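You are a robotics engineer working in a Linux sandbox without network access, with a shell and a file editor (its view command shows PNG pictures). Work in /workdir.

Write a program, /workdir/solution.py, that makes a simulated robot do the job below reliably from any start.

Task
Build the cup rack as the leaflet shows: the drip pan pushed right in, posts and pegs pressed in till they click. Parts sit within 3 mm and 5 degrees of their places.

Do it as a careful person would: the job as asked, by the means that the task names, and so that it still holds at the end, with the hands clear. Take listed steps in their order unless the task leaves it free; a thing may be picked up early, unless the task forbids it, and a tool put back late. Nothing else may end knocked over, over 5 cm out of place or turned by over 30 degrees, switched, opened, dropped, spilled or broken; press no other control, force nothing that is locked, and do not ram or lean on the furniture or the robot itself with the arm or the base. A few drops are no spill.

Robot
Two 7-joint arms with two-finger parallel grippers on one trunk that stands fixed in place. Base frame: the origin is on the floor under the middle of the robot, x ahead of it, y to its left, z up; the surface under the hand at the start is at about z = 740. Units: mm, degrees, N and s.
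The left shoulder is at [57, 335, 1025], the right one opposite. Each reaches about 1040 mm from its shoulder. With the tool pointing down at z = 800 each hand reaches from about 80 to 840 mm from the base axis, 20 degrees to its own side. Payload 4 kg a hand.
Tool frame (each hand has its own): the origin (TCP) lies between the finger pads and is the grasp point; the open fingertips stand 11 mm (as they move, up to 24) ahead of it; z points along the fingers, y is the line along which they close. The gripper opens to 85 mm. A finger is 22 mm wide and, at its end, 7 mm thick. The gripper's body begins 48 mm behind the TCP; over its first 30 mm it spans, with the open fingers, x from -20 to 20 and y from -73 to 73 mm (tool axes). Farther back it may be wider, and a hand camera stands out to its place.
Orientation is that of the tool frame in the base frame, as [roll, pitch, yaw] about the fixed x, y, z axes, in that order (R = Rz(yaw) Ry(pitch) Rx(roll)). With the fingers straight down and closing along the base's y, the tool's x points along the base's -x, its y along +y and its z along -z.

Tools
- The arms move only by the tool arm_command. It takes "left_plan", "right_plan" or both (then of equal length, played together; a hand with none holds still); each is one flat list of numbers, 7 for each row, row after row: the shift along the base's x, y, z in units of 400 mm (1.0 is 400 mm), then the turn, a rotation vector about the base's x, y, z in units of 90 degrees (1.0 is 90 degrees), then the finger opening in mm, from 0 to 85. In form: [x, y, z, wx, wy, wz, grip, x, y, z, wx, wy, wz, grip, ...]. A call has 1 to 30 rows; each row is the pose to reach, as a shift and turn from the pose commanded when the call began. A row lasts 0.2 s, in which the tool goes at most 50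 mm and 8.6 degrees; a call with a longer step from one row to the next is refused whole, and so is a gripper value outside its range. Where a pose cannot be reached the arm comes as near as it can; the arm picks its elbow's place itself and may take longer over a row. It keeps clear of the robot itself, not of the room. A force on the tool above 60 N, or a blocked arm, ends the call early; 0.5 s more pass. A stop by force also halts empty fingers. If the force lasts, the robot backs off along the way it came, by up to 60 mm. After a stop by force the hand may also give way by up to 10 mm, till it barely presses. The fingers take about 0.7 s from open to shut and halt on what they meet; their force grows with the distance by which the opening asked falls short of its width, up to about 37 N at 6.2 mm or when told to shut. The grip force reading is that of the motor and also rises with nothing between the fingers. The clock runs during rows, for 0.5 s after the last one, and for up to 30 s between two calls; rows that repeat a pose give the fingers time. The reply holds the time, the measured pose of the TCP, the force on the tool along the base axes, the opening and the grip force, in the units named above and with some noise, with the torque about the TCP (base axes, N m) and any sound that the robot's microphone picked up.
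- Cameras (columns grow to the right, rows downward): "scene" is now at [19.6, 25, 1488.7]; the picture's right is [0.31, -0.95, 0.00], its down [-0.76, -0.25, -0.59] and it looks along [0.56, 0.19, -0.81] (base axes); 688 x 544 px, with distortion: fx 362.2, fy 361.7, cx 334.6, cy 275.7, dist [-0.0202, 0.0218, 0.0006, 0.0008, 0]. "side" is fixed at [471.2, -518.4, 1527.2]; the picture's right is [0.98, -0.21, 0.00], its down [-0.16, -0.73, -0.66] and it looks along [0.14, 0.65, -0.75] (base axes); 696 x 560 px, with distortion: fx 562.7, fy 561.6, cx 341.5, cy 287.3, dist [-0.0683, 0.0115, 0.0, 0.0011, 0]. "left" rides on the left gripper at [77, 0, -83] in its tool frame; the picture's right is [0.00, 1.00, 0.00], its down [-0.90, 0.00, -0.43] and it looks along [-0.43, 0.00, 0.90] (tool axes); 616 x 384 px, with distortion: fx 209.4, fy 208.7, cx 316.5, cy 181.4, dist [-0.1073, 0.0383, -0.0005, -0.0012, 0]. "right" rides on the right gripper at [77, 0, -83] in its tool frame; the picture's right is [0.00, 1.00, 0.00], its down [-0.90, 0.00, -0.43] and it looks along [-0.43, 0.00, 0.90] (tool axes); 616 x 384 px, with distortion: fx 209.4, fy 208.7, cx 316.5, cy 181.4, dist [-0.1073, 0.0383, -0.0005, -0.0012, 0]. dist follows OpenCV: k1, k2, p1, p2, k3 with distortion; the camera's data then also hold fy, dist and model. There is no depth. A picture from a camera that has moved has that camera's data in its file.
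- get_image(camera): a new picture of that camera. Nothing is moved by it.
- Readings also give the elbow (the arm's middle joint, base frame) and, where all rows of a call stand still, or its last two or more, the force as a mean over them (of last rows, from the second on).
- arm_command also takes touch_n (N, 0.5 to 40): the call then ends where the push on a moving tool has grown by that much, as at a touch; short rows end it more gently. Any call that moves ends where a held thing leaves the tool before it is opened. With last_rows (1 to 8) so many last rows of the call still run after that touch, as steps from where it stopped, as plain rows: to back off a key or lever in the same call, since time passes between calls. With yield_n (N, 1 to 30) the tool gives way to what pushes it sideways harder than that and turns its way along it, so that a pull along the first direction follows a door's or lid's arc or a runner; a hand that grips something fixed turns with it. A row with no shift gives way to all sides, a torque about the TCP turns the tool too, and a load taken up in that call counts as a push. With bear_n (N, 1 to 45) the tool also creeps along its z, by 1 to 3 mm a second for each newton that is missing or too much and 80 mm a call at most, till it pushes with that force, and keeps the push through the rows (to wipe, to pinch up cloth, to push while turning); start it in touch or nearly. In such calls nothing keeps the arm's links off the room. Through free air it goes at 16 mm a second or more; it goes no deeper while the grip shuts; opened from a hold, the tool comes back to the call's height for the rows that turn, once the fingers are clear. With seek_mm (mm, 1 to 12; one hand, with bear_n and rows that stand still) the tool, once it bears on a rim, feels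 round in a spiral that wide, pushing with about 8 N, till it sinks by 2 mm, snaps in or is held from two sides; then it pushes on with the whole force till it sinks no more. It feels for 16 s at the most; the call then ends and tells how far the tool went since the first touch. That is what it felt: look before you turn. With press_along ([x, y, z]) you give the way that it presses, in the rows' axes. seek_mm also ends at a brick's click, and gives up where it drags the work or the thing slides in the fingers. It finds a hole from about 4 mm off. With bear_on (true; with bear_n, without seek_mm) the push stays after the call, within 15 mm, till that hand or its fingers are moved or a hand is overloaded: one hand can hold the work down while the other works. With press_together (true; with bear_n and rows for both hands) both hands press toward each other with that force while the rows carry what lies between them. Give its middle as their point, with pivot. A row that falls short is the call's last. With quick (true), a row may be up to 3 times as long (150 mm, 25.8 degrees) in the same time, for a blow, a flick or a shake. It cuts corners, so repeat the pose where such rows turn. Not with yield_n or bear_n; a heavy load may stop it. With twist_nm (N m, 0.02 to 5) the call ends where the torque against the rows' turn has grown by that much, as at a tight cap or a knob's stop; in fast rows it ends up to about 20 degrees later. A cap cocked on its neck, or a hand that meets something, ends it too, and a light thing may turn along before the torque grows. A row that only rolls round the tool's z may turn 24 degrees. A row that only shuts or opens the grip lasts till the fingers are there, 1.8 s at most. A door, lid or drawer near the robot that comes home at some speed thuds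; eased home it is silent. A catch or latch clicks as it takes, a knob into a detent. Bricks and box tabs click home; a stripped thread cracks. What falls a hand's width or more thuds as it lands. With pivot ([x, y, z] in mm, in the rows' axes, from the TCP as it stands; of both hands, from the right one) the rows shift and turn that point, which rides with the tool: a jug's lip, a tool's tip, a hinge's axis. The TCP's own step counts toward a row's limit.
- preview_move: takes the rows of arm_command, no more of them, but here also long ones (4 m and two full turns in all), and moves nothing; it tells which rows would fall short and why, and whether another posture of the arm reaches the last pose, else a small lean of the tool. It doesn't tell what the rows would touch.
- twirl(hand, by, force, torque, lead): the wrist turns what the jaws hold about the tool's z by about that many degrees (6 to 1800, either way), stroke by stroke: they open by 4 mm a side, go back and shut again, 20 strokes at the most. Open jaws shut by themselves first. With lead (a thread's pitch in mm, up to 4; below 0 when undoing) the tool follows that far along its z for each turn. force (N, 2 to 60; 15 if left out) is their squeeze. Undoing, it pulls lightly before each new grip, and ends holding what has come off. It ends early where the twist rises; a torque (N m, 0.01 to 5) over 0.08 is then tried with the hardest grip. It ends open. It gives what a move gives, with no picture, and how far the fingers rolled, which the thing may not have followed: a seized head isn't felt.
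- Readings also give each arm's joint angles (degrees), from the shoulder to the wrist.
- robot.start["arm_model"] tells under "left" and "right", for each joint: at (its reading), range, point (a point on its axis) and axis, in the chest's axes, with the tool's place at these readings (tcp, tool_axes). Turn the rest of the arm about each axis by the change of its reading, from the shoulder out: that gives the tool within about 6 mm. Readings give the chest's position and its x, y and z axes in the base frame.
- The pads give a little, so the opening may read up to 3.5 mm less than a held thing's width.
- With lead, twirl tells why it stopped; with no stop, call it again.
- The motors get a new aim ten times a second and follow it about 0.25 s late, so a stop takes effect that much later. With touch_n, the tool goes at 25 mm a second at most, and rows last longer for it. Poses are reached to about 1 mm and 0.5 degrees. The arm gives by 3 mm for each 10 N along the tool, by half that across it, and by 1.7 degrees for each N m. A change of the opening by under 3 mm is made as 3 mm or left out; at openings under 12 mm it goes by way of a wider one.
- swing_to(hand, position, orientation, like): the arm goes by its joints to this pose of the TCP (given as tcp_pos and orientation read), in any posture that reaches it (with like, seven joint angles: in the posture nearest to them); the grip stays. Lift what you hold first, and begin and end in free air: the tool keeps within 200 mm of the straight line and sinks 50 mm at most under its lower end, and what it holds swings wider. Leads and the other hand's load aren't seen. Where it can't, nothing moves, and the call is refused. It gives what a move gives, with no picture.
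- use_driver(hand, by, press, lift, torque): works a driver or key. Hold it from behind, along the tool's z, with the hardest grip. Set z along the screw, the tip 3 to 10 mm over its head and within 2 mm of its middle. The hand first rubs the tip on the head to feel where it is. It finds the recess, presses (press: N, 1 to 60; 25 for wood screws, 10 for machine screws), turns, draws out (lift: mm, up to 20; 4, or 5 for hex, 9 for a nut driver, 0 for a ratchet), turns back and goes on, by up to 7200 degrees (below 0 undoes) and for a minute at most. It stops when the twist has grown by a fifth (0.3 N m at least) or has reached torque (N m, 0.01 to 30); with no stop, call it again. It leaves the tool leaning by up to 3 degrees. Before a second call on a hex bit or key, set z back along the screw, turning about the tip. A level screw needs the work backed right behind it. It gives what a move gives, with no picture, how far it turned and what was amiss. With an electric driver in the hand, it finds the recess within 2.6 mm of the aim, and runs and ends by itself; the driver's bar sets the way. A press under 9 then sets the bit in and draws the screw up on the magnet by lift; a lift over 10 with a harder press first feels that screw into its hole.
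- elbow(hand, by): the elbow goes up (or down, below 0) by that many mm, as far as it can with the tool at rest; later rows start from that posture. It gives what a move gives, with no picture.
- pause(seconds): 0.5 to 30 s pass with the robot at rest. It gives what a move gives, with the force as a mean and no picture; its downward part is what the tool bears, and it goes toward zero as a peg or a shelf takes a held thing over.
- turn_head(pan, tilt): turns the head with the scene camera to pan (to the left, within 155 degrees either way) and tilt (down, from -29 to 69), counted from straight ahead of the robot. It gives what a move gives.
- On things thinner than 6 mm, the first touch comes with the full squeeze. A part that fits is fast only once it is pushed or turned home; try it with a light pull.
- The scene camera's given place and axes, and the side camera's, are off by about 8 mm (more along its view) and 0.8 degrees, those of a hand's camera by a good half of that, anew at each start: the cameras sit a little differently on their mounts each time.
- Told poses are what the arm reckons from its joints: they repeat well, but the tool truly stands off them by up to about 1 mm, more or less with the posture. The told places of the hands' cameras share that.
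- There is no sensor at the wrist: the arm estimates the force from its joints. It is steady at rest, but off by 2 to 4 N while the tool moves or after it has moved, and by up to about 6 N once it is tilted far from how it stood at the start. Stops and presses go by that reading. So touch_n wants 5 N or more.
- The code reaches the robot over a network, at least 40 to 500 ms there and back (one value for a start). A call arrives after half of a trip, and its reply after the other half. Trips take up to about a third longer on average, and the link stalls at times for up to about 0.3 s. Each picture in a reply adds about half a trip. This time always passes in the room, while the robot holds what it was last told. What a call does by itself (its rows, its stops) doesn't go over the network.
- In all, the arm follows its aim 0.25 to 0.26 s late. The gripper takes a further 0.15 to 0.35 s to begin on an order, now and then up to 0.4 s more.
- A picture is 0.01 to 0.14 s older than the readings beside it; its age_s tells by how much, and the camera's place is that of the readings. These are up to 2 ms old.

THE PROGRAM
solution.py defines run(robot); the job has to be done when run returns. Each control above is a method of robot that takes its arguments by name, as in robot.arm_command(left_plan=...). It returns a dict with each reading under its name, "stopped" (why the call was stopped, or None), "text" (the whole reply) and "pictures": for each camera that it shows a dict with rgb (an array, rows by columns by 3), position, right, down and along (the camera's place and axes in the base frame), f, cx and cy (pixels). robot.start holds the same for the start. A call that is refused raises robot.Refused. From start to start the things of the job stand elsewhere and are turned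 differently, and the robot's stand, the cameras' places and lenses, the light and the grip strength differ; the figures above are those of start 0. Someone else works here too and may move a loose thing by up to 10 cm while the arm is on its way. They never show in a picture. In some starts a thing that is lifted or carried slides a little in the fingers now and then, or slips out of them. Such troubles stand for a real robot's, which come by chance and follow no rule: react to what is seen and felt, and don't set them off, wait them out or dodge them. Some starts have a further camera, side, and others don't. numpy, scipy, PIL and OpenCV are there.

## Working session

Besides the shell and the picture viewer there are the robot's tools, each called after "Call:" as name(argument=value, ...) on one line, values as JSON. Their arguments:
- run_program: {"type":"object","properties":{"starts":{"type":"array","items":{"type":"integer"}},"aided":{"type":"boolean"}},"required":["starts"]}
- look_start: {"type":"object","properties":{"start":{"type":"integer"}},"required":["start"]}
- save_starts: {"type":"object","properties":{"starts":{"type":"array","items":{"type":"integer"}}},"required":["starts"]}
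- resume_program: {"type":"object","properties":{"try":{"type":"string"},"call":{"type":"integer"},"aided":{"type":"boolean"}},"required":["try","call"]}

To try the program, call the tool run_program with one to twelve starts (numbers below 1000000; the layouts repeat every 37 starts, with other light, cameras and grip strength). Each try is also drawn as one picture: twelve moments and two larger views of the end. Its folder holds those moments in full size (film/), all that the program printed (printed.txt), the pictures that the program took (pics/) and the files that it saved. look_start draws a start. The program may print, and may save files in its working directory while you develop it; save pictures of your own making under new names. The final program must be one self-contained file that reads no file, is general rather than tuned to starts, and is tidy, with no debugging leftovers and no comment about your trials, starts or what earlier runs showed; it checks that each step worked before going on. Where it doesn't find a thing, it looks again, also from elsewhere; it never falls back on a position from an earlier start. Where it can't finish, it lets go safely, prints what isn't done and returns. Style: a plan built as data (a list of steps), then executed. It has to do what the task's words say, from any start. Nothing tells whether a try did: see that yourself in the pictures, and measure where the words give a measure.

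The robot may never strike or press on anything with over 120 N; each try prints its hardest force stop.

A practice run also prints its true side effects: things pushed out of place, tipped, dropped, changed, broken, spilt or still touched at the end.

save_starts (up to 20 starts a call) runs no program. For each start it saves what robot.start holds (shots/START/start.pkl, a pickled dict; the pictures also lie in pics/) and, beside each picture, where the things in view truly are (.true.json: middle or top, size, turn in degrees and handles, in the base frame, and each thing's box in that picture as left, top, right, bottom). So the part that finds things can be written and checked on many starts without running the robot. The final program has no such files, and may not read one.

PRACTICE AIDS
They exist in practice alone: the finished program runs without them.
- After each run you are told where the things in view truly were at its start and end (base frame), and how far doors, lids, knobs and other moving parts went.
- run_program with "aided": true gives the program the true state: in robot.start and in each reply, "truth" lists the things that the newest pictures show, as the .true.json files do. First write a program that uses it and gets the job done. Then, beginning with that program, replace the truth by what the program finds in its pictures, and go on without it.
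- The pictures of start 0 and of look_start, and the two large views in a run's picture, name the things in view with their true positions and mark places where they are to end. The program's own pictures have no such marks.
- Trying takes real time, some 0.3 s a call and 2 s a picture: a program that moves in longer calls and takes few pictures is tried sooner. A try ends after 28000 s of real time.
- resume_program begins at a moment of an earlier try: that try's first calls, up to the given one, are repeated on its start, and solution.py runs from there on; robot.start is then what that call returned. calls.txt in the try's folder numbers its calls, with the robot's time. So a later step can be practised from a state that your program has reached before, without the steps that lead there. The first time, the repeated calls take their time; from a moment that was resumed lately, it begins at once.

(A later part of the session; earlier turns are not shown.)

```bash
cd /workdir && wc -l src/*.py && cat mk.sh && ls && cat x_dev.py x_drop.py
```

```text
   224 src/a_geom.py
    41 src/b_hand.py
   178 src/c_vision.py
   188 src/d_arm.py
   235 src/e_parts.py
   174 src/f_search.py
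   159 src/f_strays.py
   297 src/g_bench.py
   328 src/h_routes.py
   499 src/i_work.py
    50 src/j_plan.py
  2373 total
#!/bin/bash
# mk.sh last_file : build solution.py from src/*.py (and an experiment file)
cat src/*.py $@ > solution.py
python3 -c "import ast;ast.parse(open('solution.py').read())"
wc -l solution.py
ba.py
ba2.py
benches
cal007.pkl
cams0.pkl
dev.py
dims.py
ed.py
geo.py
h1.pkl
h2.pkl
kin0.py
lg.sh
lib0.py
mk.sh
o1.txt
o2.txt
off.py
par.pkl
pics
pm.py
prog.py
rf.py
runs
sh.sh
shots
show.py
solution.py
src
src_013
src_023
src_old
start0
sv.py
t1.py
t10.py
t11.py
t12.py
t13.py
t14.py
t15.py
t16.py
t17.py
t18.py
t19.py
t2.py
t20.py
t21.py
t22.py
t23.py
t24.py
t25.py
t26.py
t27.py
t28.py
t29.py
t3.py
t30.py
t31.py
t32.py
t33.py
t34.py
t35.py
t36.py
t4.py
t40.py
t41.py
t42.py
t43.py
t44.py
t45.py
t46.py
t47.py
t48.py
t49.py
t5.py
t50.py
t51.py
t6.py
t7.py
t8.py
t9.py
tab.py
v
x_dev.py
x_drop.py
x_resume.py
x_survey.py

import time as _time
_T0 = _time.time()
_ROBOT = [None]
def _fmt(v):
    if isinstance(v, (float, np.floating)): return f"{v:.2f}"
    if isinstance(v, np.ndarray): return "[" + " ".join(f"{x:.1f}" for x in v.ravel()) + "]"
    if isinstance(v, tuple): return "(" + " ".join(_fmt(x) for x in v) + ")"
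    return str(v)
class _Spy:
    def __init__(s, r): s._r = r; s.n = 0; s.t = 0; s.Refused = r.Refused; s.start = r.start
    def __getattr__(s, k):
        f = getattr(s._r, k)
        def g(**kw):
            if s.n > 1150: raise RuntimeError("too many calls")
            try: rep = f(**kw)
            except s.Refused as e:
                s.n += 1; note("REFUSED", k, str(e)[:300]); raise
            s.n += 1; s.t = rep.get("time", s.t)
            if "truth" in rep and k == "get_image":
                s.truth = rep["truth"]
                with open("truth.pkl", "ab") as fh: _pickle.dump((s.n, s.truth), fh)
            odd = {q: v for q, v in rep.items() if q not in s._r.start and q not in ("pictures", "text", "stopped", "taken", "truth") and not any(w in q for w in ("mean force", "joints allow", "stopped in", "stops so far"))}
            if k == "elbow": odd = None
            if rep.get("stopped") or odd: note("  !", str(rep.get("stopped")).replace("the force on the tool changed by as much as was asked; the commanded pose now lies on the row's line, as far along as the tool got", "touch")[:300], str(odd)[:500] if odd else "")
            return rep
        return g
def note(*a):
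    r = _ROBOT[0]
    with open("log.txt", "a") as f: print(f"#{r.n} {r.t:.0f}s", *[_fmt(v) for v in a], file=f)
_run = run
def run(robot):
    _ROBOT[0] = robot = _Spy(robot)
    try: _run(robot)
    except Exception:
        import traceback; note(traceback.format_exc()); print(traceback.format_exc()[-600:])
    import resource; note("end", _time.time() - _T0, "rss", resource.getrusage(0).ru_maxrss // 1000, "cpu", _time.process_time())


import pickle as _pickle
_PICS = [0]
_look = Arm.look
def _look2(self):
    v = _look(self); v.number = _PICS[0]; _PICS[0] += 1
    return v
Arm.look = _look2
_NAMES = {id(k.model): n for n, k in list(globals().items()) if isinstance(k, Kind)}
_fit = Fit.__init__
_FITS = [0]
def _fit2(self, members, views, frame, spread, reaches=(5, 3, 2, 2), others=(), **kw):
    _fit(self, members, views, frame, spread, reaches, others, **kw)
    if len(views) <= 2 and views and views[-1].number == _PICS[0] - 1 and _PICS[0] > 14:
        nm = lambda L: [(_NAMES.get(id(m)), T) for m, T in L]
        with open("fits.pkl", "ab") as f:
            _pickle.dump(dict(call=_ROBOT[0].n, members=nm(members), others=nm(others), frame=frame, spread=spread, reaches=reaches, motion=self.motion, score=self.score,
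                              views=[(v.number, v.camera, v.tool, v.opening, nm(getattr(v, "load", []))) for v in views]), f)
Fit.__init__ = _fit2

_TRUE = {"cup rack base": BASE, "drip pan": PAN, "saucer comb": COMB, "chopstick holder": HOLDER, "divider": DIVIDER, "rack post": POST,
         "upper tier": TIER, "cup peg": PEG, "carrying bar": BAR}
def _truths(kind):
    tr = getattr(_ROBOT[0], "truth", None) or []
    tr = tr["things"] if isinstance(tr, dict) else tr
    return [t for t in tr if _TRUE.get(t["name"]) is kind and "centre" in t]
def _miss(thing):
    ts = _truths(thing.kind)
    if not ts: return ""
    m = thing.kind.model.middle * ([1, 0, 1] if thing.kind in (BASE, PAN) else 1)
    c = apply(thing.pose, m); t = min(ts, key=lambda t: norm(c - t["centre"]))
    return f"true-est {_fmt(np.array(t['centre']) - c)} tilt {t['tilt']}/{np.degrees(np.arccos(np.clip(thing.pose[2,2],-1,1))):.1f}" + ("" if len(thing.kind.twins) > 2 else f" yaw {wrap(2*(t['yaw']-yaw_of(thing.pose)))/2:.1f}")
_cl = Worker.check_load
def _cl2(self, arm, view, **kw):
    try: return _cl(self, arm, view, **kw)
    finally:
        m = _miss(arm.load)
        if m: note("     ", m)
Worker.check_load = _cl2
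_do = Worker.do
def _do2(self, step):
    _do(self, step)
    me = [t for t in self.bench.things if t.step is step][0]
    if _truths(me.kind): note("   DONE", me.kind.name, _miss(me), "| host", me.host and _miss(me.host))
    else: note("   DONE", me.kind.name)
Worker.do = _do2

_upd = Bench.update
def _upd2(self, views, *a):
    _upd(self, views, *a)
    with open(f"bench{_ROBOT[0].n}.pkl", "wb") as f:
        _pickle.dump(([(t.kind.name, t.pose, self.things.index(t.host) if t.host in self.things else None) for t in self.things], self.top, self.clutter,
                      [(v.number, v.arm.name, v.camera, v.tool, v.opening, v.arm.wood) for v in views]), f)
Bench.update = _upd2

# development only: lets go of loads on purpose
_follow = follow
_DROP = dict(rng=None, n=0, last=None)
def follow(paths, **options):
    arm, poses = next(iter(paths.items()))
    if _DROP["rng"] is None: _DROP["rng"] = np.random.default_rng(int(abs(arm.robot.start["left_tcp_pos"][0] * 10 + arm.robot.start["right_tcp_pos"][1] * 1000)) + SEED)
    rng = _DROP["rng"]
    if len(paths) == 1 and arm.load and not options and len(poses) > 1 and arm.grip == 0 and not arm.load.host and _DROP["n"] < MOST:
        if rng.random() < RATE.get(arm.load.kind, 0.1) * len(poses) / 28 / (1 + 3 * (_DROP["last"] is arm.load.kind)):
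            k = rng.integers(1, len(poses) + 1)
            _follow({arm: poses[:k]})
            arm.grip = min(85, arm.opening + 14); _follow({arm: [arm.tool] * 2}); arm.grip = 0; _follow({arm: [arm.tool]})
            arm.slipped = True; arm.reply["stopped"] = "injected"; _DROP["n"] += 1; _DROP["last"] = arm.load.kind
            return False
    return _follow(paths, **options)
SEED, MOST = 1, 7
RATE = {BASE: .1, PAN: .1, COMB: .3, HOLDER: .5, DIVIDER: .8, POST: .35, TIER: .6, PEG: .3, BAR: .9}
```

```bash
cd /workdir && cat src/a_geom.py src/b_hand.py src/c_vision.py
```

```text
import collections
import contextlib
import copy
import functools
import itertools

import cv2
import numpy as np
from numpy.linalg import inv
from scipy.sparse import coo_matrix
from scipy.sparse.csgraph import dijkstra
from scipy.spatial import ConvexHull, KDTree
from scipy.spatial.transform import Rotation

CHANCE = np.random.default_rng(0)

# ----------------------------------------------------------------------------
# Poses (4 x 4 matrices; mm and degrees)
# ----------------------------------------------------------------------------


def pose(shift=(0, 0, 0), turn=(0, 0, 0)):
    """The pose with this origin and this rotation vector."""
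    T = np.eye(4)
    T[:3, :3] = cv2.Rodrigues(np.radians(np.asarray(turn, float)))[0]
    T[:3, 3] = shift
    return T


def at(x=0, y=0, z=0, yaw=0):
    return pose((x, y, z), (0, 0, yaw))


def apply(T, points):
    return np.asarray(points, float) @ T[:3, :3].T + T[:3, 3]


def turn_of(T):
    return Rotation.from_matrix(T[:3, :3]).as_rotvec(degrees=True)


def yaw_of(T):
    return np.degrees(np.arctan2(T[1, 0], T[0, 0]))


def wrap(angle):
    return (angle + 180) % 360 - 180


def norm(v):
    return float(np.linalg.norm(v))


def unit(v):
    v = np.asarray(v, float)
    return v / np.maximum(np.linalg.norm(v, axis=-1, keepdims=True), 1e-9)


def shifted(T, shift):
    """The same pose, moved along the base axes."""
    return pose(shift) @ T


def turned(T, turn, about=None):
    """The same pose, turned about base axes through a point (its origin by default)."""
    about = T[:3, 3] if about is None else np.asarray(about, float)
    return pose(about, turn) @ pose(-about) @ T


def gap(A, B):
    """Distance and angle between two poses."""
    return norm(A[:3, 3] - B[:3, 3]), norm(turn_of(inv(A) @ B))


# ----------------------------------------------------------------------------
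# Solid models: unions of convex pieces, with the edges that a camera can see
# ----------------------------------------------------------------------------


class Piece:
    """A convex solid. `lines` are its straight edges, `rings` its round ones, `side` and `ball` its curved faces."""

    def __init__(self, corners, lines=(), rings=(), side=None, ball=None):
        self.corners = np.array(corners, float)
        self.lines, self.rings, self.side, self.ball = list(lines), list(rings), side, ball


def prism(outline, axis, low, high):
    """A convex outline, drawn out along an axis (0, 1, 2) from low to high."""
    ends = [np.insert(np.array(outline, float), axis, level, axis=1) for level in (low, high)]
    lines = [(e[i - 1], e[i]) for e in ends for i in range(len(e))] + list(zip(*ends))
    return Piece(np.vstack(ends), lines)


def box(x, y, z):
    return prism([(x[0], y[0]), (x[1], y[0]), (x[1], y[1]), (x[0], y[1])], 2, *z)


def rod(radius, z, x=0, y=0, bore=None):
    """An upright cylinder, with the mouth of a bore in its top if given."""
    a = np.linspace(0, 2 * np.pi, 16, endpoint=False)
    corners = [(x + radius * np.cos(t), y + radius * np.sin(t), level) for level in z for t in a]
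    rings = [(x, y, level, radius) for level in z]
    if bore:
        rings.append((x, y, z[1], bore))
    return Piece(corners, rings=rings, side=(x, y, z[0], z[1], radius))


def domed_rod(radius, z):
    """An upright cylinder with a rounded head."""
    centre = z[1] - 0.8 * radius
    body = rod(radius, (z[0], centre))
    cap = [rod(radius * np.cos(a), [centre + radius * np.sin(a)] * 2).corners[:16:2] for a in (0.45, 0.93)]
    return Piece(np.vstack([body.corners, *cap]), rings=body.rings[:1], side=body.side, ball=((0, 0, centre), radius))


class Model:
    def __init__(self, pieces, spacing=4.0):
        self.pieces = pieces
        self.corners = np.vstack([p.corners for p in pieces])
        planes = [np.unique(ConvexHull(p.corners).equations.round(6), axis=0) for p in pieces]
        self.planes = np.vstack(planes)
        self.first = np.cumsum([0] + [len(p) for p in planes[:-1]])
        self.spacing = spacing
        self.points, self.tangents = self._edges()
        self.sides = self._sides()
        self.low, self.high = self.corners.min(axis=0), self.corners.max(axis=0)
        self.middle, self.radius = (self.low + self.high) / 2, norm(self.high - self.low) / 2

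    def _along(self, length):
        n = max(1, round(length / self.spacing))
        return (np.arange(n) + 0.5) / n

    def _edges(self):
        points, tangents = [np.zeros((0, 3))], [np.zeros((0, 3))]
        for piece in self.pieces:
            for a, b in piece.lines:
                if norm(b - a) > 3.5:
                    t = self._along(norm(b - a))
                    points.append(a + t[:, None] * (b - a))
                    tangents.append(np.tile(unit(b - a), (len(t), 1)))
        points, tangents = np.vstack(points), np.vstack(tangents)
        # A seam between flush pieces has solid on exactly half of its sides, or on all.
        u = unit(np.cross(tangents, [0.31, 0.52, 0.79]))
        v = np.cross(tangents, u)
        around = np.linspace(0, 2 * np.pi, 16, endpoint=False)
        solid = np.mean([self.depth(points + 0.3 * (np.cos(a) * u + np.sin(a) * v)) > 0
                         for a in around], axis=0)
        real = (solid < 0.47) | ((solid > 0.6) & (solid < 0.9))
        points, tangents = [points[real]], [tangents[real]]
        for piece in self.pieces:
            for x, y, z, r in piece.rings:
                a = 2 * np.pi * self._along(4 * np.pi * r)
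                points.append(np.c_[x + r * np.cos(a), y + r * np.sin(a), z + 0 * a])
                tangents.append(np.c_[-np.sin(a), np.cos(a), 0 * a])
        return np.vstack(points), np.vstack(tangents)

    def _sides(self):
        rows = [(x, y, z0 + t * (z1 - z0), r)
                for x, y, z0, z1, r in (p.side for p in self.pieces if p.side)
                for t in self._along(1.5 * abs(z1 - z0)) if abs(z1 - z0) > 3.5]
        return np.array(rows).reshape(-1, 4)

    def depth(self, points):
        """How far inside the solid each point is (below zero: at least that far outside)."""
        d = points @ self.planes[:, :3].T + self.planes[:, 3]
        return -np.maximum.reduceat(d, self.first, axis=1).min(axis=1)

    def clearance(self, points, enough=25.0):
        """About how far the nearest of the points is from the solid."""
        near = points[((points > self.low - enough) & (points < self.high + enough)).all(axis=1)]
        return min(enough, -self.depth(near).max()) if len(near) else enough

    def hits(self, eye, points, margin=-0.25):
        """At what share of the way from the eye to each point the solid, grown by margin, is met (else 1)."""
        near = np.linalg.norm(np.cross(unit(points - eye), self.middle - eye), axis=1) < self.radius + 4
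        normals = self.planes[:, :3].astype(np.float32)
        start = (normals @ eye + self.planes[:, 3] - margin).astype(np.float32)
        rate = (points[near] - eye).astype(np.float32) @ normals.T
        rate[np.abs(rate) < 1e-6] = 1e-6
        t = -start / rate
        enter = np.maximum(0, np.maximum.reduceat(np.where(rate < 0, t, 0), self.first, axis=1))
        leave = np.minimum(1, np.minimum.reduceat(np.where(rate > 0, t, 1), self.first, axis=1))
        shares = np.ones(len(points))
        shares[near] = np.where(enter < leave, enter, 1).min(axis=1)
        return shares

    def hides(self, eye, points, margin=-0.25):
        return self.hits(eye, points, margin) < 1

    def skin(self):
        """Points a few millimetres apart all over the solid."""
        points = [self.corners, self.points]
        for piece in self.pieces:
            for a, b, c in piece.corners[ConvexHull(piece.corners).simplices]:
                n = int(max(norm(a - b), norm(b - c), norm(c - a)) / 7) + 1
                i, j = np.triu_indices(n + 1)
                points.append(a + np.outer(i / n, b - a) + np.outer(1 - j / n, c - a))
        points = np.vstack(points)
        return points[np.unique((points / 6).round(), axis=0, return_index=True)[1]]

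    def core(self):
        """Points well inside the solid."""
        points = np.random.default_rng(0).uniform(self.low, self.high, (20000, 3))
        return points[self.depth(points) > 0.9][:150]

    def outline(self, eye):
        """All edge points with their tangents, the horizons of the curved faces included."""
        centre, r = self.sides[:, :3], self.sides[:, 3:]
        to_eye = (eye - centre) * [1, 1, 0]
        cos = np.clip(r / np.maximum(np.linalg.norm(to_eye, axis=1, keepdims=True), 1e-6), 0, 1)
        u = unit(to_eye)
        v = np.cross([0, 0, 1], u) * np.sqrt(1 - cos ** 2)
        flanks = np.vstack([centre + r * (u * cos + v), centre + r * (u * cos - v)])
        points, tangents = [self.points, flanks], [self.tangents, np.tile([0, 0, 1.0], (len(flanks), 1))]
        for centre, r in (piece.ball for piece in self.pieces if piece.ball):
            sight, a = unit(eye - centre), 2 * np.pi * self._along(4 * np.pi * r)[:, None]
            u = unit(np.cross(sight, [0.31, 0.52, 0.79]))
            spokes = u * np.cos(a) + np.cross(sight, u) * np.sin(a)
            points.append(centre + r * unit(spokes + sight * r / norm(eye - centre)))
            tangents.append(np.cross(sight, spokes))
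        return np.vstack(points), np.vstack(tangents)

# ----------------------------------------------------------------------------
# The gripper (tool frame)
# ----------------------------------------------------------------------------

FULL_OPENING = 85.0
DOWN = np.diag([-1.0, 1.0, -1.0, 1.0])      # fingers down, the camera on the robot's side


def tip_reach(opening):
    """How far the fingertips stand ahead of the TCP; they swing forward as they shut."""
    return np.sqrt(57.5 ** 2 - (opening / 2 - 5.7) ** 2) - 33.0


@functools.lru_cache(maxsize=None)
def _fingers_model(opening):
    half, tip = opening / 2, tip_reach(opening)
    pieces = [rod(38, (-140, -76)), box((-20, 20), (-32, 32), (-100, -63))]
    for s in (1, -1):
        pad = [(half, tip), (half + 7.5, tip), (half + 12, tip - 8), (half + 13, tip - 38), (half, tip - 38)]
        knuckle = [(half + 1, tip - 38), (half + 13, tip - 34), (half + 32, tip - 46), (half + 32, tip - 57),
                   (half + 1, tip - 50)]
        inner = [(half + 1, tip - 42), (half + 13, tip - 42), (20, -80), (7, -80)]
        outer = [(half + 20, tip - 50), (half + 32, tip - 50), (64 + 0.2 * half, -66 - 0.45 * half),
                 (46 + 0.2 * half, -78 - 0.35 * half)]
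        for outline, width in ((pad, 11), (knuckle, 13.5), (inner, 19.5), (outer, 13.5)):
            pieces.append(prism([(s * y, z) for y, z in outline], 0, -width, width))
    return Model(pieces)


def fingers_model(opening):
    return _fingers_model(2 * round(opening / 2))


@functools.lru_cache(maxsize=None)
def hand_model(opening):
    """The whole hand with its camera and the wrist."""
    return Model(fingers_model(opening).pieces + [
        box((-17, 17), (-20, 20), (-80, -48)), box((62, 99), (-15, 15), (-116, -83)),
        box((-55, -31), (-15, 15), (-122, -82)), box((30, 80), (-48, 48), (-175, -145)),
        box((-42, 42), (-42, 42), (-355, -140))], spacing=12)

# ----------------------------------------------------------------------------
# Pictures, and fitting models to their edges
# ----------------------------------------------------------------------------


EDGE_CONTRAST = 0.045       # the change of brightness across a pixel at which an edge counts half
LUCK = 0.3                  # the share of a model's edges that may be found where there is no such thing


class View:
    """A picture with the pose of its camera, and of the hand that carries the camera."""

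    def __init__(self, picture, tool=None, opening=None):
        self.rgb = np.ascontiguousarray(picture["rgb"][:, :, :3])
        self.size = np.array(self.rgb.shape[1::-1])
        self.focal = np.array([picture["f"], picture.get("fy", picture["f"])], float)
        self.centre = np.array([picture["cx"], picture["cy"]], float)
        self.lens = np.array([[self.focal[0], 0, self.centre[0]], [0, self.focal[1], self.centre[1]], [0, 0, 1]])
        self.dist = np.array(picture.get("dist", np.zeros(5)), float)
        self.told = np.eye(4)
        axes = np.array([picture["right"], picture["down"], picture["along"]], float).T
        self.told[:3, :3] = Rotation.from_matrix(axes).as_matrix()
        self.told[:3, 3] = picture["position"]
        self.camera = self.told
        self.tool, self.opening = tool, opening
        self.tone = cv2.GaussianBlur(self.rgb.astype(np.float32), (0, 0), 0.5)
        self.colours = None

    @property
    def eye(self):
        return self.camera[:3, 3]

    def pixels(self, local):
        """Pixel places of points given in the camera's frame."""
        z = np.maximum(local[..., 2], 1.0)
        x, y = local[..., 0] / z, local[..., 1] / z
        k1, k2, p1, p2, k3 = self.dist
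        r2 = np.minimum(x * x + y * y, 6.0)
        radial = 1 + r2 * (k1 + r2 * (k2 + r2 * k3))
        u = x * radial + 2 * p1 * x * y + p2 * (r2 + 2 * x * x)
        v = y * radial + 2 * p2 * x * y + p1 * (r2 + 2 * y * y)
        return np.stack([u, v], axis=-1) * self.focal + self.centre

    def project(self, points):
        return self.pixels(apply(inv(self.camera), points))

    def inside(self, uv, border=3):
        return ((uv > border) & (uv < self.size - 1 - border)).all(axis=-1)

    def shows(self, points, blockers):
        """Which of the points lie in the picture, hidden neither by the fingers nor by a (model, pose, margin)."""
        local = apply(inv(self.camera), points)
        shown = (local[:, 2] > 15) & self.inside(self.pixels(local))
        for model, T, margin in [(fingers_model(self.opening), self.tool, 1.0), *blockers]:
            shown[shown] = ~model.hides(apply(inv(T), self.eye), apply(inv(T), points[shown]), margin)
        return shown

    def edge_points(self, model, T, others=()):
        """The model's edge points (own frame) that show in this picture when it is at T."""
        points, tangents = model.outline(apply(inv(T), self.eye))
        shown = self.shows(apply(T, points), [(model, T, -0.25)] + [(m, U, 0.3) for m, U in others])
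        return points[shown], tangents[shown]

    def edges_near(self, uv, along, reach):
        """Places (pixels across the edge) and strengths of the best edges near each point."""
        across = along[:, ::-1] * [-1, 1]
        steps = np.arange(-reach - 1, reach + 1.01, 0.5)
        profile = 0
        for slide in (-1.0, 0.0, 1.0):
            grid = (uv + slide * along)[:, None] + steps[None, :, None] * across[:, None]
            profile = profile + cv2.remap(self.tone, grid.astype(np.float32), None,
                                          cv2.INTER_CUBIC, borderMode=cv2.BORDER_REPLICATE)
        slope = (profile[:, 2:] - profile[:, :-2]) / 3
        grey = slope.mean(axis=2)
        g = np.sqrt(grey ** 2 + 3 * ((slope - grey[..., None]) ** 2).sum(axis=2))
        left, mid, right = g[:, :-2], g[:, 1:-1], g[:, 2:]
        level = profile[:, 2:-2].mean(axis=2) / 3 + 25
        peak = np.where((mid > left) & (mid >= right), mid / level, 0)
        place = steps[2:-2] + 0.25 * (left - right) / np.minimum(left - 2 * mid + right, -1e-9)
        best = np.argsort(-peak, axis=1)[:, :4]
        peak, place = np.take_along_axis(peak, best, 1), np.take_along_axis(place, best, 1)
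        strength = peak ** 2 / (peak ** 2 + EDGE_CONTRAST ** 2)
        return np.where(peak > 0, place, 0), strength, across



class Match:
    """A model's visible edge points in one picture, with the picture's edges near them."""

    def __init__(self, view, model, T, reach, others=()):
        self.view = view
        points, tangents = view.edge_points(model, T, others)
        uv = view.project(apply(T, points))
        step = view.project(apply(T, points + 0.5 * tangents)) - uv
        length = np.linalg.norm(step, axis=1)
        keep = length > 0.04
        self.points, self.uv = points[keep], uv[keep]
        self.weight = np.minimum(1.0, length[keep] * model.spacing * 0.7)
        self.place, self.strength = np.zeros((2, 0, 4))
        self.across = np.zeros((0, 2))
        if keep.any():
            self.place, self.strength, self.across = view.edges_near(self.uv, unit(step[keep]), reach)

    def offsets(self, in_camera):
        """How far each point has moved across its edge with the model at this pose."""
        return ((self.view.pixels(apply(in_camera, self.points)) - self.uv) * self.across).sum(axis=1)

    def pull(self, offsets, width):
        """Where each point is drawn to, relative to its present place, and how strongly."""
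        miss = self.place - offsets[:, None]
        like = self.strength * np.exp(-0.5 * (miss / width) ** 2)
        total = like.sum(axis=1)
        return (like * miss).sum(axis=1) / (total + 1e-9), self.weight * total / (total + 0.15)

    def support(self, offsets, width=0.9):
        miss = self.place - offsets[:, None]
        return (self.strength * np.exp(-0.5 * (miss / width) ** 2)).max(axis=1, initial=0)


def adjust(scene, spread, reaches, others=()):
    """Finds the parameters at which models lie on the pictures' edges.

    scene(x) lists (view, camera pose, model, model pose); spread is what is known of x
    beforehand (zero mean). Gives x, the share of the edges that were found, and their number.
    """
    spread = np.asarray(spread, float)
    x = np.zeros(len(spread))

    def in_cameras(x):
        return [inv(camera) @ T for _, camera, _, T in scene(x)]

    for reach in reaches:
        matches, shown = [], scene(x)
        for view, camera, model, T in shown:
            view.camera = camera
            fellows = [(m, U) for v, _, m, U in shown if v is view and U is not T]
            matches.append(Match(view, model, T, reach, fellows + list(others)))
        before = np.concatenate([m.offsets(U) for m, U in zip(matches, in_cameras(x))])
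        rates = np.array([np.concatenate([m.offsets(U) for m, U in zip(matches, in_cameras(x + 0.05 * e))])
                          - before for e in np.eye(len(x))]).T / 0.05
        cuts = np.cumsum([len(m.points) for m in matches])[:-1]
        change = np.zeros(len(x))
        for width in np.maximum(0.55, reach * np.array([0.6, 0.6, 0.45, 0.45, 0.35, 0.35, 0.3])):
            pulls = [m.pull(o, width) for m, o in zip(matches, np.split(rates @ change, cuts))]
            miss, weight = (np.concatenate(column) for column in zip(*pulls))
            information = (rates.T * weight) @ rates + np.diag(spread ** -2)
            change += np.linalg.solve(information, rates.T @ (weight * miss) - (x + change) / spread ** 2)
        x += change
    support = np.concatenate([m.support(o) for m, o in zip(matches, np.split(rates @ change, cuts))])
    weight = np.concatenate([m.weight for m in matches])
    return x, float(support @ weight / (weight.sum() + 8)), weight.sum() + 8


class Fit:
    """Models that move as one, fitted to pictures from a first guess.

    members and others (which may hide them) are lists of (model, pose). spread says how far
    the guess may be off along and about the axes of frame. `motion` leads from it to the fit.
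    """

    def __init__(self, members, views, frame, spread, reaches=(5, 3, 2, 2), others=()):
        back = inv(frame)

        def scene(x):
            motion = frame @ pose(x[:3], x[3:]) @ back
            return [(view, view.camera, model, motion @ T) for view in views for model, T in members]

        self.change, self.score, edges = adjust(scene, spread, reaches, others)
        self.motion = frame @ pose(self.change[:3], self.change[3:]) @ back
        self.pose, self.edges = self.motion @ members[0][1], edges / len(views)
        self.middle = apply(self.pose, members[0][0].middle)

    def beats(self, rival, margin=0.0):
        """Whether it is the better fit. At one and the same place, the one that explains more edges is."""
        if norm(self.middle - rival.middle) > 24:
            return self.score > rival.score + margin
        return (self.score - LUCK) * self.edges > (rival.score - LUCK + margin) * rival.edges
```

```bash
cd /workdir && ./mk.sh x_dev.py && cat src/d_arm.py src/e_parts.py
```

```text
2465 solution.py

# ----------------------------------------------------------------------------
# The arms
# ----------------------------------------------------------------------------

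ROW_SHIFT, ROW_TURN, CALL_ROWS = 48.0, 8.3, 30
SWING_HEIGHT = 1080.0
EASY_POSTURE = np.array([0.0, 45, 0, 80, 0, 60, 0])
EASY_LOW = np.array([-120.0, -15, -170, 14, -150, 12, -165])
EASY_HIGH = np.array([120.0, 110, 170, 135, 150, 112, 165])


def between(A, B, step=ROW_SHIFT):
    """Poses one row apart on the straight line from A (left out) to B."""
    turn, shift = turn_of(B @ inv(A)), B[:3, 3] - A[:3, 3]
    rows = int(np.ceil(max(norm(shift) / step, norm(turn) / ROW_TURN, 1e-3)))
    return [shifted(turned(A, turn * s), shift * s) for s in np.arange(1, rows + 1) / rows]


def rows_along(poses, step=ROW_SHIFT):
    """Poses one row apart along a path, its first pose left out."""
    fine = [T for A, B in zip(poses, poses[1:]) for T in between(A, B, 8)]
    rows = [poses[0]]
    for T, beyond in zip(fine, fine[1:]):
        shift, turn = gap(rows[-1], beyond)
        if shift > step or turn > ROW_TURN:
            rows.append(T)
    return rows[1:] + fine[-1:]


class Arm:
    def __init__(self, robot, name):
        self.robot, self.name = robot, name
        self.side = 1 if name == "left" else -1
        start, model = robot.start, robot.start["arm_model"][name]
        chest = pose(start["chest position"])
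        chest[:3, :3] = np.transpose(start["chest axes"])
        self.zero = np.array(model["at"], float)
        self.pivots = apply(chest, model["point"])
        self.axes = unit(np.array(model["axis"]) @ chest[:3, :3].T)
        self.zero_tool = pose(model["tcp"], Rotation.from_matrix(np.transpose(model["tool_axes"]))
                              .as_rotvec(degrees=True))
        self.zero_tool = chest @ self.zero_tool
        self.hand_length = norm(self.zero_tool[:3, 3] - self.pivots[5])
        self.length = norm(self.pivots[3] - self.pivots[1]) + norm(self.pivots[5] - self.pivots[3])
        self.grip = FULL_OPENING
        self.load, self.hold = None, None       # the thing in the fingers, and its pose in the tool frame
        self.clicked = self.slipped = False     # since they were last cleared
        self.read(start)
        self.mount = inv(self.tool) @ View(start["pictures"][name]).told
        self.mount_error = np.eye(4)

    def read(self, reply):
        self.reply = reply
        self.tool = pose(reply[self.name + "_tcp_pos"])
        self.tool[:3, :3] = Rotation.from_euler("xyz", reply[self.name + "_orientation"], degrees=True).as_matrix()
        self.joints = np.array(reply[self.name + "_joint angles"], float)
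        self.force = np.array(reply[self.name + "_contact_force"], float)
        self.opening = float(reply[self.name + "_opening"])
        self.clicked |= "snap" in str(reply.get("heard"))
        self.slipped |= "left the tool" in str(reply.get("stopped"))

    # Kinematics, for many postures at once

    def forward(self, joints):
        """Tool poses, and the pivots and axes of the joints."""
        T = np.tile(np.eye(4), (len(joints), 1, 1))
        pivots, axes = [], []
        for pivot, axis, angle in zip(self.pivots, self.axes, (joints - self.zero).T):
            pivots.append(T[:, :3, :3] @ pivot + T[:, :3, 3])
            axes.append(T[:, :3, :3] @ axis)
            T[:, :3, :3] = T[:, :3, :3] @ Rotation.from_rotvec(np.outer(angle, axis), degrees=True).as_matrix()
            T[:, :3, 3] = pivots[-1] - T[:, :3, :3] @ pivot
        return T @ self.zero_tool, np.stack(pivots, axis=1), np.stack(axes, axis=1)

    def postures(self, tools):
        """Joint angles (elbow up) for tool poses, and by how many degrees each clears its limits."""
        tools, free = np.array(tools), [0, 1, 3, 4, 5]
        joints = np.tile(EASY_POSTURE, (len(tools), 1))
        for _ in range(22):
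            T, pivots, axes = self.forward(joints)
            z = T[:, None, :3, 2]
            miss = np.c_[(tools[:, :3, 3] - T[:, :3, 3]) / 300, np.cross(T[:, :3, 2], tools[:, :3, 2])]
            rates = np.concatenate([np.cross(axes, T[:, None, :3, 3] - pivots) / 300,
                                    axes - z * (axes * z).sum(axis=2, keepdims=True)], axis=2)[:, free]
            step = np.linalg.solve(rates @ rates.transpose(0, 2, 1) + 2e-3 * np.eye(5), rates @ miss[..., None])
            step = np.degrees(step[..., 0])
            joints[:, free] += step * np.minimum(1, 20 / (np.abs(step).max(axis=1, keepdims=True) + 1e-9))
            joints[:, 3] = np.maximum(joints[:, 3], 5)
        roll = np.arctan2((np.cross(T[:, :3, 0], tools[:, :3, 0]) * axes[:, 6]).sum(axis=1),
                          (T[:, :3, 0] * tools[:, :3, 0]).sum(axis=1))
        joints[:, 6] = np.degrees(roll)
        ease = np.minimum(joints - EASY_LOW, EASY_HIGH - joints).min(axis=1)
        off_shoulder = np.linalg.norm(pivots[:, 5, :2] - self.pivots[1, :2] * [1, -1], axis=1) - 190
        off_trunk = pivots[:, 5, 0] - 130
        ease = np.minimum(ease, np.minimum(off_shoulder, off_trunk) / 3)
        return joints, np.where(np.linalg.norm(miss, axis=1) < 0.01, ease, -99)

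    def sweep(self, goal, shares=np.linspace(0, 1, 40)):
        """Poses at these shares of the way to goal, as the joints would lead, but evenly rising."""
        ends = self.postures([self.tool, goal])[0]
        ends[0, 6] = self.joints[6] + wrap(ends[0, 6] - self.joints[6])
        poses = self.forward(ends[0] + shares[:, None] * (ends[1] - ends[0]))[0]
        poses[:, 2, 3] = self.tool[2, 3] + shares * (goal - self.tool)[2, 3]
        poses[shares == 0], poses[shares == 1] = self.tool, goal
        return poses

    def level_sweep(self, goal, shares):
        """The same, but turning about the vertical and tilting no more than it has to."""
        poses = self.sweep(goal)
        yaw = sum(turn_of(B @ inv(A))[2] for A, B in zip(poses, poses[1:]))
        tilt = turn_of(at(yaw=-yaw) @ goal @ inv(self.tool))
        poses = self.sweep(goal, shares)
        poses[:, :3, :3] = [(at(yaw=s * yaw) @ pose(turn=s * tilt) @ self.tool)[:3, :3] for s in shares]
        return poses

    # Commands

    def rows(self, poses):
        return [float(v) for T in poses for v in
                (*(T[:3, 3] - self.tool[:3, 3]) / 400, *turn_of(T @ inv(self.tool)) / 90, self.grip)]

    def follow(self, poses, **options):
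        return follow({self: poses}, **options)

    def move(self, *goals, step=ROW_SHIFT, **options):
        """Straight lines through the goals. Tells whether the tool went all the way."""
        legs = zip((self.tool,) + goals, goals)
        return self.follow([T for A, B in legs for T in between(A, B, step=step)], **options)

    def swing(self, goal):
        """Goes to goal by the joints, into the easy posture."""
        try:
            self.read(self.robot.swing_to(
                hand=self.name, position=goal[:3, 3].tolist(), like=self.postures([goal])[0][0].tolist(),
                orientation=Rotation.from_matrix(goal[:3, :3]).as_euler("xyz", degrees=True).tolist()))
        except self.robot.Refused:
            return False
        return max(gap(self.tool, goal)) < 4

    def raise_elbow(self):
        """Keeps the links high. An empty arm that is turned over at the shoulder is swung back."""
        if not self.load and (self.joints[1] < -20 or abs(self.joints[0]) > 120):
            high = shifted(self.tool, (0, 0, max(0, SWING_HEIGHT - self.tool[2, 3])))
            self.move(high)
            self.swing(high)
            note("turned back", self.joints)
        if abs(self.joints[2]) > 30:
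            self.read(self.robot.elbow(hand=self.name, by=150))
            note("elbow", self.joints)

        self.grip = float(opening)
        self.follow([self.tool])

    def look(self):
        view = View(self.robot.get_image(camera=self.name)["pictures"][self.name], opening=self.opening)
        view.arm, view.tool = self, view.told @ inv(self.mount)
        view.camera = view.told @ self.mount_error
        self.last_view = view
        return view

    def preview(self, tool):
        """A stand-in for the picture that the hand would take at this pose."""
        view = copy.copy(self.last_view)
        view.tool, view.camera, view.opening = tool, tool @ self.mount @ self.mount_error, self.opening
        return view

    def carried(self, tool):
        return [(self.load.kind.model, tool @ self.hold)] if self.load else []


def follow(paths, **options):
    """Plays a list of poses for each arm. Tells whether nothing stopped them."""
    length = max(len(poses) for poses in paths.values())
    paths = {arm: poses + poses[-1:] * (length - len(poses)) for arm, poses in paths.items()}
    robot, done = next(iter(paths)).robot, 0
    while done < length:
        end = done + 1
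        while end < min(length, done + CALL_ROWS) and all(gap(a.tool, p[end])[1] < 170 for a, p in paths.items()):
            end += 1
        reply = robot.arm_command(**{a.name + "_plan": a.rows(p[done:end]) for a, p in paths.items()}, **options)
        for arm in paths:
            arm.read(reply)
        if reply["stopped"] or any(max(gap(arm.tool, poses[end - 1])) > 4 for arm, poses in paths.items()):
            return False
        done = end
    return True

# ----------------------------------------------------------------------------
# The parts of the kit, each in its own frame: upright, its foot at z = 0
# ----------------------------------------------------------------------------

TABLE = 740.0
RACK_HEIGHT = 212.0
CORNERS = [(108, 58), (-108, 58), (108, -58), (-108, -58)]
SOCKETS = [60, 0, -60]


def both(low, high):
    """A range and its mirror image."""
    return (low, high), (-high, -low)


def base_pieces():
    return ([rod(11.9, (0, 56), x, y, bore=7.6) for x, y in CORNERS]
            + [box(x, (-58, 58), (0, 52)) for x in both(96.1, 98.9)]
            + [box((-98.9, 98.9), (55.2, 58), (0, 52)), box((-98.9, 98.9), (-58, -55.2), (24, 52)),
               box((-96.1, 96.1), (-55.2, 55.2), (24, 27.5)), box((-96, 96), (-70, 58), (0, 3.5))])


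def pan_pieces():
    return ([box(x, (-49.3, 69.2), (0, 13.5)) for x in both(84.3, 86.8)]
            + [box((-86.8, 86.8), y, (0, 13.5)) for y in ((-49.3, -47.2), (66.7, 69.2))]
            + [box((-86.8, 86.8), (-49.3, 69.2), (0, 2)), box((-19.8, 19.8), (-69, -65), (0, 30)),
               box((-19.8, 19.8), (-65, -49.3), (0, 3.7))])


def comb_pieces():
    fin = [(-44, 1), (44, 1), (33.7, 39), (27, 46), (-27, 46), (-33.7, 39)]
    return ([box((-94.8, 94.8), y, (0, 2.6)) for y in both(44.4, 53.7)]
            + [prism(fin, 0, 34 * k - 1.9, 34 * k + 1.9) for k in range(-2, 3)])


def holder_pieces():
    return ([box(x, (-43, 43), (0, 80)) for x in ((-19.5, -16.9), (23.9, 26.5))]
            + [box((-19.5, 26.5), y, (0, 80)) for y in both(40.5, 43)]
            + [box(x, y, (2, 78)) for x in ((-16.9, -13), (20, 23.9)) for y in both(2.2, 5.2)]
            + [box((-19.5, 26.5), (-43, 43), (0, 3)), box((-27, -19.5), (-38, 38), (48, 50.4)),
               box((-27, -25), (-38, 38), (30, 50.4))])


def divider_pieces():
    return [box((-19.4, 19.4), (-1.5, 1.5), (0, 90))]


def post_pieces():
    return [rod(5.3, (0, 1.5)), rod(6.8, (1.5, 20)), rod(9.5, (20, 105)), rod(6.1, (105, 142.5)),
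            rod(4.6, (142.5, 144))]


def tier_pieces():
    return ([rod(11.8, (0, 24), x, y, bore=6.7) for x, y in CORNERS]
            + [box(x, (-57.9, 57.9), (0, 24)) for x in both(96, 98.8)]
            + [box((-98.8, 98.8), y, (0, 24)) for y in both(55.1, 57.9)]
            + [box((-96, 96), (-55.1, 55.1), (0, 3.3))] + [rod(9.8, (3.3, 20), x, 0, bore=5.4) for x in SOCKETS])


def peg_pieces():
    return [rod(3.6, (0, 2)), rod(5, (2, 14.5)), rod(9, (14.5, 17)), domed_rod(6.5, (17, 64))]


def bar_pieces():
    return [rod(11.5, (0, 23), 0, y) for y in (58, -58)] + [box((-5.8, 5.8), (-63, 63), (23, 33.5))]


POST_HOLES = [(x, 22) for x in (-90, -30, 30, 90)]
PEG_HOLES = [(x, -24) for x in SOCKETS]


def post_block_pieces():
    return [box((-108, 108), (-42, 42), (0, 24))] + [rod(5.3, (23.9, 24.1), x, y) for x, y in PEG_HOLES]


def divider_block_pieces():
    return [box((-30, 30), y, (0, 24)) for y in both(2, 20)]


class Grip:
    """A way to hold a part: the tool's pose in the part's frame.

    The pads close along `closing` (degrees round z) on `point`, where the part is `width` thick,
    and reach `sink` below it. The tool leans by `lean` about the closing line. For more reach it
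    may come tipped by `tip` across that line; the part then squares itself with the pads.
    A hold that is not `firm` lets the part swivel when it is pushed. For a flat part the hand
    aims deeper by `dig`, so that the fingertips brush the table.
    """

    def __init__(self, point, closing, width, sink, lean=0, tip=0, cost=0.0, room=16, firm=True, dig=0):
        a = np.radians(lean)
        behind_tip = (sink - 11 * abs(np.sin(a))) / np.cos(a)
        self.pose, square = (at(*point, closing - 90) @ pose(turn=(angle, 0, 0)) @ pose(turn=(0, lean, 0)) @ DOWN
                             @ at(z=behind_tip - tip_reach(width)) for angle in (tip, 0))
        self.hold = inv(square)
        self.width, self.opening = width, min(FULL_OPENING, width + room)
        self.cost, self.firm, self.dig = cost, firm, dig


def grips(point, closing, width, sink, leans=(0, 16, -16, 32, -32), **options):
    """The same hold with the hand either way round, at several leans."""
    return [Grip(point, closing + half, width, sink, lean, **options) for half in (0, 180) for lean in leans]


def lying_grips(rest, holds):
    """Holds that are described for a part as it lies on the table."""
    for grip in holds:
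        grip.pose, grip.hold, grip.firm = inv(rest) @ grip.pose, grip.hold @ rest, False
    return holds


def slants(point, width, sink, leans=(-45, -22, 0, 32, 45, 58), **options):
    """Holds across a part that lies with its head toward -x, from which it can be stood up."""
    return [Grip(point, closing, width, sink, side * lean, **options)
            for closing, side in ((270, 1), (90, -1)) for lean in leans]


class Kind:
    """What is known of a part beforehand.

    rests: how it may lie on the table. twins: turns that leave it the same.
    mixups: other poses that look much the same in a picture.
    """

    def __init__(self, name, pieces, colour=None, grips=(), rests=(np.eye(4),), twins=(0,), mixups=(), marks=None,
                 relay_rests=None):
        self.name, self.model, self.colour = name, Model(pieces), colour
        self.relay_rests = rests[:1] if relay_rests is None else relay_rests
        self.rests, self.twins, self.mixups = rests, [at(yaw=a) for a in twins], mixups
        self.marks, self.all_grips = Model(marks) if marks else self.model, grips

    def upright(self, T):
        """Of the poses that look the same as T, the one that the grips are made for."""
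        if len(self.twins) > 2:
            return T @ at(yaw=np.degrees(np.arctan2(T[2, 1], T[2, 0])))
        if self is BAR and T[2, 0] < 0:
            return T @ at(yaw=180)
        if self is DIVIDER:
            T = T @ pose((0, 0, 90), (180, 0, 0)) if T[2, 2] < 0 else T
            return T @ at(yaw=180) if T[2, 1] > 0 else T
        return T

    def clears(self, grip, opening):
        """How far the hand, so wide open, stays from the part."""
        return hand_model(opening).clearance(apply(inv(grip.pose), self.model.skin))

    def grips(self):
        return [grip for grip in self.all_grips if self.clears(grip, grip.opening) > 1.5]

    def spare_grips(self):
        """Holds on every piece from every side, for a part that has come to lie in an odd way."""
        holds = []
        for side_up, piece, across in itertools.product(SIDES_UP, [self.model, *self.model.pieces], (0, 1)):
            corners = apply(side_up, piece.corners)
            size = np.ptp(corners, axis=0).round(1)
            sink, along = min(9, size[2] / 2), np.eye(3)[1 - across] * (size[1 - across] / 2 - 12)
            middle = corners.max(axis=0) - [size[0] / 2, size[1] / 2, sink]
            if 2 < size[across] < 75 and size[2] > 8:
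                for point in (middle - along, middle, middle + along) if size[1 - across] > 40 else [middle]:
                    holds += lying_grips(side_up, grips(point, 90 * across, size[across], sink, (0, 24, -24, 45, -45), cost=10))
        return [g for g in holds if self.clears(g, g.opening) > 1.5 and self.clears(g, 2 * (g.width // 2) + 2) > -1]

    def templates(self):
        return [Template(self.marks, rest, self.colour, 360 if len(self.twins) != 2 else 180) for rest in self.rests]


def half_turn(x=0, y=0):
    return at(x, y, 0, 180) @ at(-x, -y)


GREY, GREEN, WOOD, GREY_SPOT = range(4)
PEG_LYING = pose((0, 0, 8.2), (0, -93, 0)) @ at(z=-32)
POST_LYING = pose((0, 0, 9.5), (0, -90, 0)) @ at(z=-72)
DIVIDER_FLAT = pose((0, 0, 1.5), (0, -90, 0)) @ at(z=-45, yaw=90)
BAR_LEVEL = pose((0, 0, 11.5), (0, -90, 0)) @ at(z=-17)
BAR_LYING = pose((17, 0, 19.8), (0, -114, 0))
BAR_ROCKING = pose((0, 0, 5), (0, -18, 0))          # let go like this, it rocks back onto its feet
HOLDER_LYING = pose((0, 0, 23), (0, 90, 0)) @ at(-3.5, 0, -40)
SIDES_UP = [pose(turn=turn) for turn in ((0, 0, 0), (180, 0, 0), (90, 0, 0), (-90, 0, 0), (0, 90, 0), (0, -90, 0))]
ALL_ROUND = range(0, 360, 30)

BASE = Kind("base", base_pieces(), GREY, mixups=[half_turn()],
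            grips=[g for y in (56.6, -56.6) for g in grips((0, y, 40), 90, 2.7, 11, (0, 16, -16))])
PAN = Kind("drip pan", pan_pieces(), GREY, mixups=[half_turn(0, 9.8)],
           grips=grips((0, -67, 23), 90, 4, 7, room=12) + grips((0, -67, 21), 0, 39, 12, cost=3)
           + [g for x in (85.3, -85.3) for g in grips((x, 5, 9), 0, 2.1, 5, cost=5)]
           + [g for x, y in ((0, 68), (48, -48.3), (-48, -48.3)) for g in grips((x, y, 9), 90, 2.1, 5, cost=5)])
COMB = Kind("saucer comb", comb_pieces(), GREEN, twins=(0, 180), mixups=[at(34), at(-34)],
            grips=[g for k in range(-2, 3) for g in grips((34 * k, 0, 32), 0, 3.8, 14, cost=3 * abs(k))]
            + grips((0, 0, 36), 90, 72, 9, cost=10, firm=False))
HOLDER = Kind("chopstick holder", holder_pieces(), GREY, relay_rests=[at(), HOLDER_LYING],
              mixups=[half_turn(3.5), pose((7, 0, 80), (0, 180, 0)), pose((0, 0, 80), (180, 0, 0))],
              grips=grips((3.5, 0, 68), 0, 46, 12)
              + [g for y in (41.8, -41.8) for g in grips((3.5, y, 70), 90, 2.5, 10, (0, 16, -16, 28, -28, 38, -38), cost=2)]
              + [g for y in (41.8, -41.8) for x in (10, -3)
                 for g in grips((x, y, 75), 90, 2.5, 11, (46, -46, 56, -56), cost=2, firm=False)]
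              + [g for y in (28, -28) for g in grips((3.5, y, 69), 0, 46, 14, (45, -45, 58, -58), cost=2, firm=False)]
              + [g for yaw, top in ((0, 23), (90, 43), (180, 23), (270, 43)) for g in lying_grips(
                  pose(turn=(0, -90, 0)) @ at(yaw=yaw) @ at(-3.5, 0, -40), grips((0, 0, top - 5), 0, 80, 7, (0, 20, -20), cost=10))])
DIVIDER = Kind("divider", divider_pieces(), GREEN, twins=(0, 180), rests=[at(z=4), DIVIDER_FLAT],
               relay_rests=[DIVIDER_FLAT],
               grips=grips((0, 0, 82), 90, 3, 8, room=14)
               + [g for x in (11, -11) for g in grips((x, 0, 83), 90, 3, 12, (48, -48, 62, -62), cost=3)]
               + [g for yaw in (0, 180) for g in lying_grips(pose(turn=(0, -90, 0)) @ at(z=-45, yaw=yaw),
                                                             grips((0, 0, 12), 90, 3, 8, (0, 25, -25), cost=5))]
               + lying_grips(DIVIDER_FLAT, slants((-30, 0, 2), 38.8, 1.2, dig=3)))
POST = Kind("post", post_pieces(), GREY_SPOT, twins=ALL_ROUND, rests=[POST_LYING], mixups=[pose((0, 0, 125), (180, 0, 0))],
            grips=[g for a in (0, 45, 90, 135) for g in grips((0, 0, 124), a, 12, 17, (0, 16, -16))]
            + lying_grips(POST_LYING, slants((-5, 0, 9.5), 19, 7.5) + slants((30, 0, 9.5), 19, 7.5, (-22, 0), cost=5)
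                          + slants((-50, 0, 9.5), 12.2, 7, (0, 32), cost=10)))
TIER = Kind("upper tier", tier_pieces(), GREY, twins=(0, 180),
            grips=[g for a in (0, 90) for g in grips((0, 0, 13), a, 20, 8, (0, 16, -16, 30, -30))]
            + [g for point, closing in (((0, 56.5, 17), 90), ((0, -56.5, 17), 90), ((97.4, 0, 17), 0), ((-97.4, 0, 17), 0))
               for g in grips(point, closing, 2.8, 10, (0, 30, -30), cost=10, firm=False)])
PEG = Kind("peg", peg_pieces(), GREEN, twins=ALL_ROUND, mixups=[pose((0, 0, 64), (180, 0, 0))],
           rests=[PEG_LYING, at(z=9.5), at()], relay_rests=[at(), PEG_LYING],
           grips=[g for a in (0, 45, 90, 135) for g in grips((0, 0, 48), a, 13, 14, (0, 12, -12))]
           + lying_grips(PEG_LYING, slants((-12, 0, 7.5), 13, 6, room=12)
                         + [g for x in (-25, 2) for g in grips((x, 0, 7.5), 90, 13, 6, (0,), cost=5, room=9)]
                         + [g for y in (7, -7) for g in grips((0, y, 8), 0, 64, 6, (0,), cost=10, room=12)]))
BAR = Kind("carrying bar", bar_pieces(), GREY, twins=(0, 180), relay_rests=[at(), BAR_ROCKING, BAR_LYING],
           grips=grips((0, 0, 28), 0, 11.6, 11)
           + [g for tip in (14, -14) for g in grips((0, 0, 28), 0, 11.6, 11, (0,), tip=tip, cost=15)]
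           + [g for y in (58, -58) for g in lying_grips(
               BAR_LEVEL, slants((11.5, y, 11.5), 23, 6.5, (26,)) + slants((10, y, 11.5), 23, 8, (0,)))])
POST_BLOCK = Kind("post block", post_block_pieces(), GREY_SPOT, mixups=[half_turn(0, 22), at(60), at(-60)],
                  marks=[rod(r, (z - 3, z + 1), x, y) for x, y in POST_HOLES for r, z in ((8, 108), (5, 146))])
DIVIDER_BLOCK = Kind("divider block", divider_block_pieces())

HOLDER_SEAT = at(119.5, 0, 5)
PAN_SEAT, PAN_WAY = at(0, -14.6, 4), (0, -130, 0)
```

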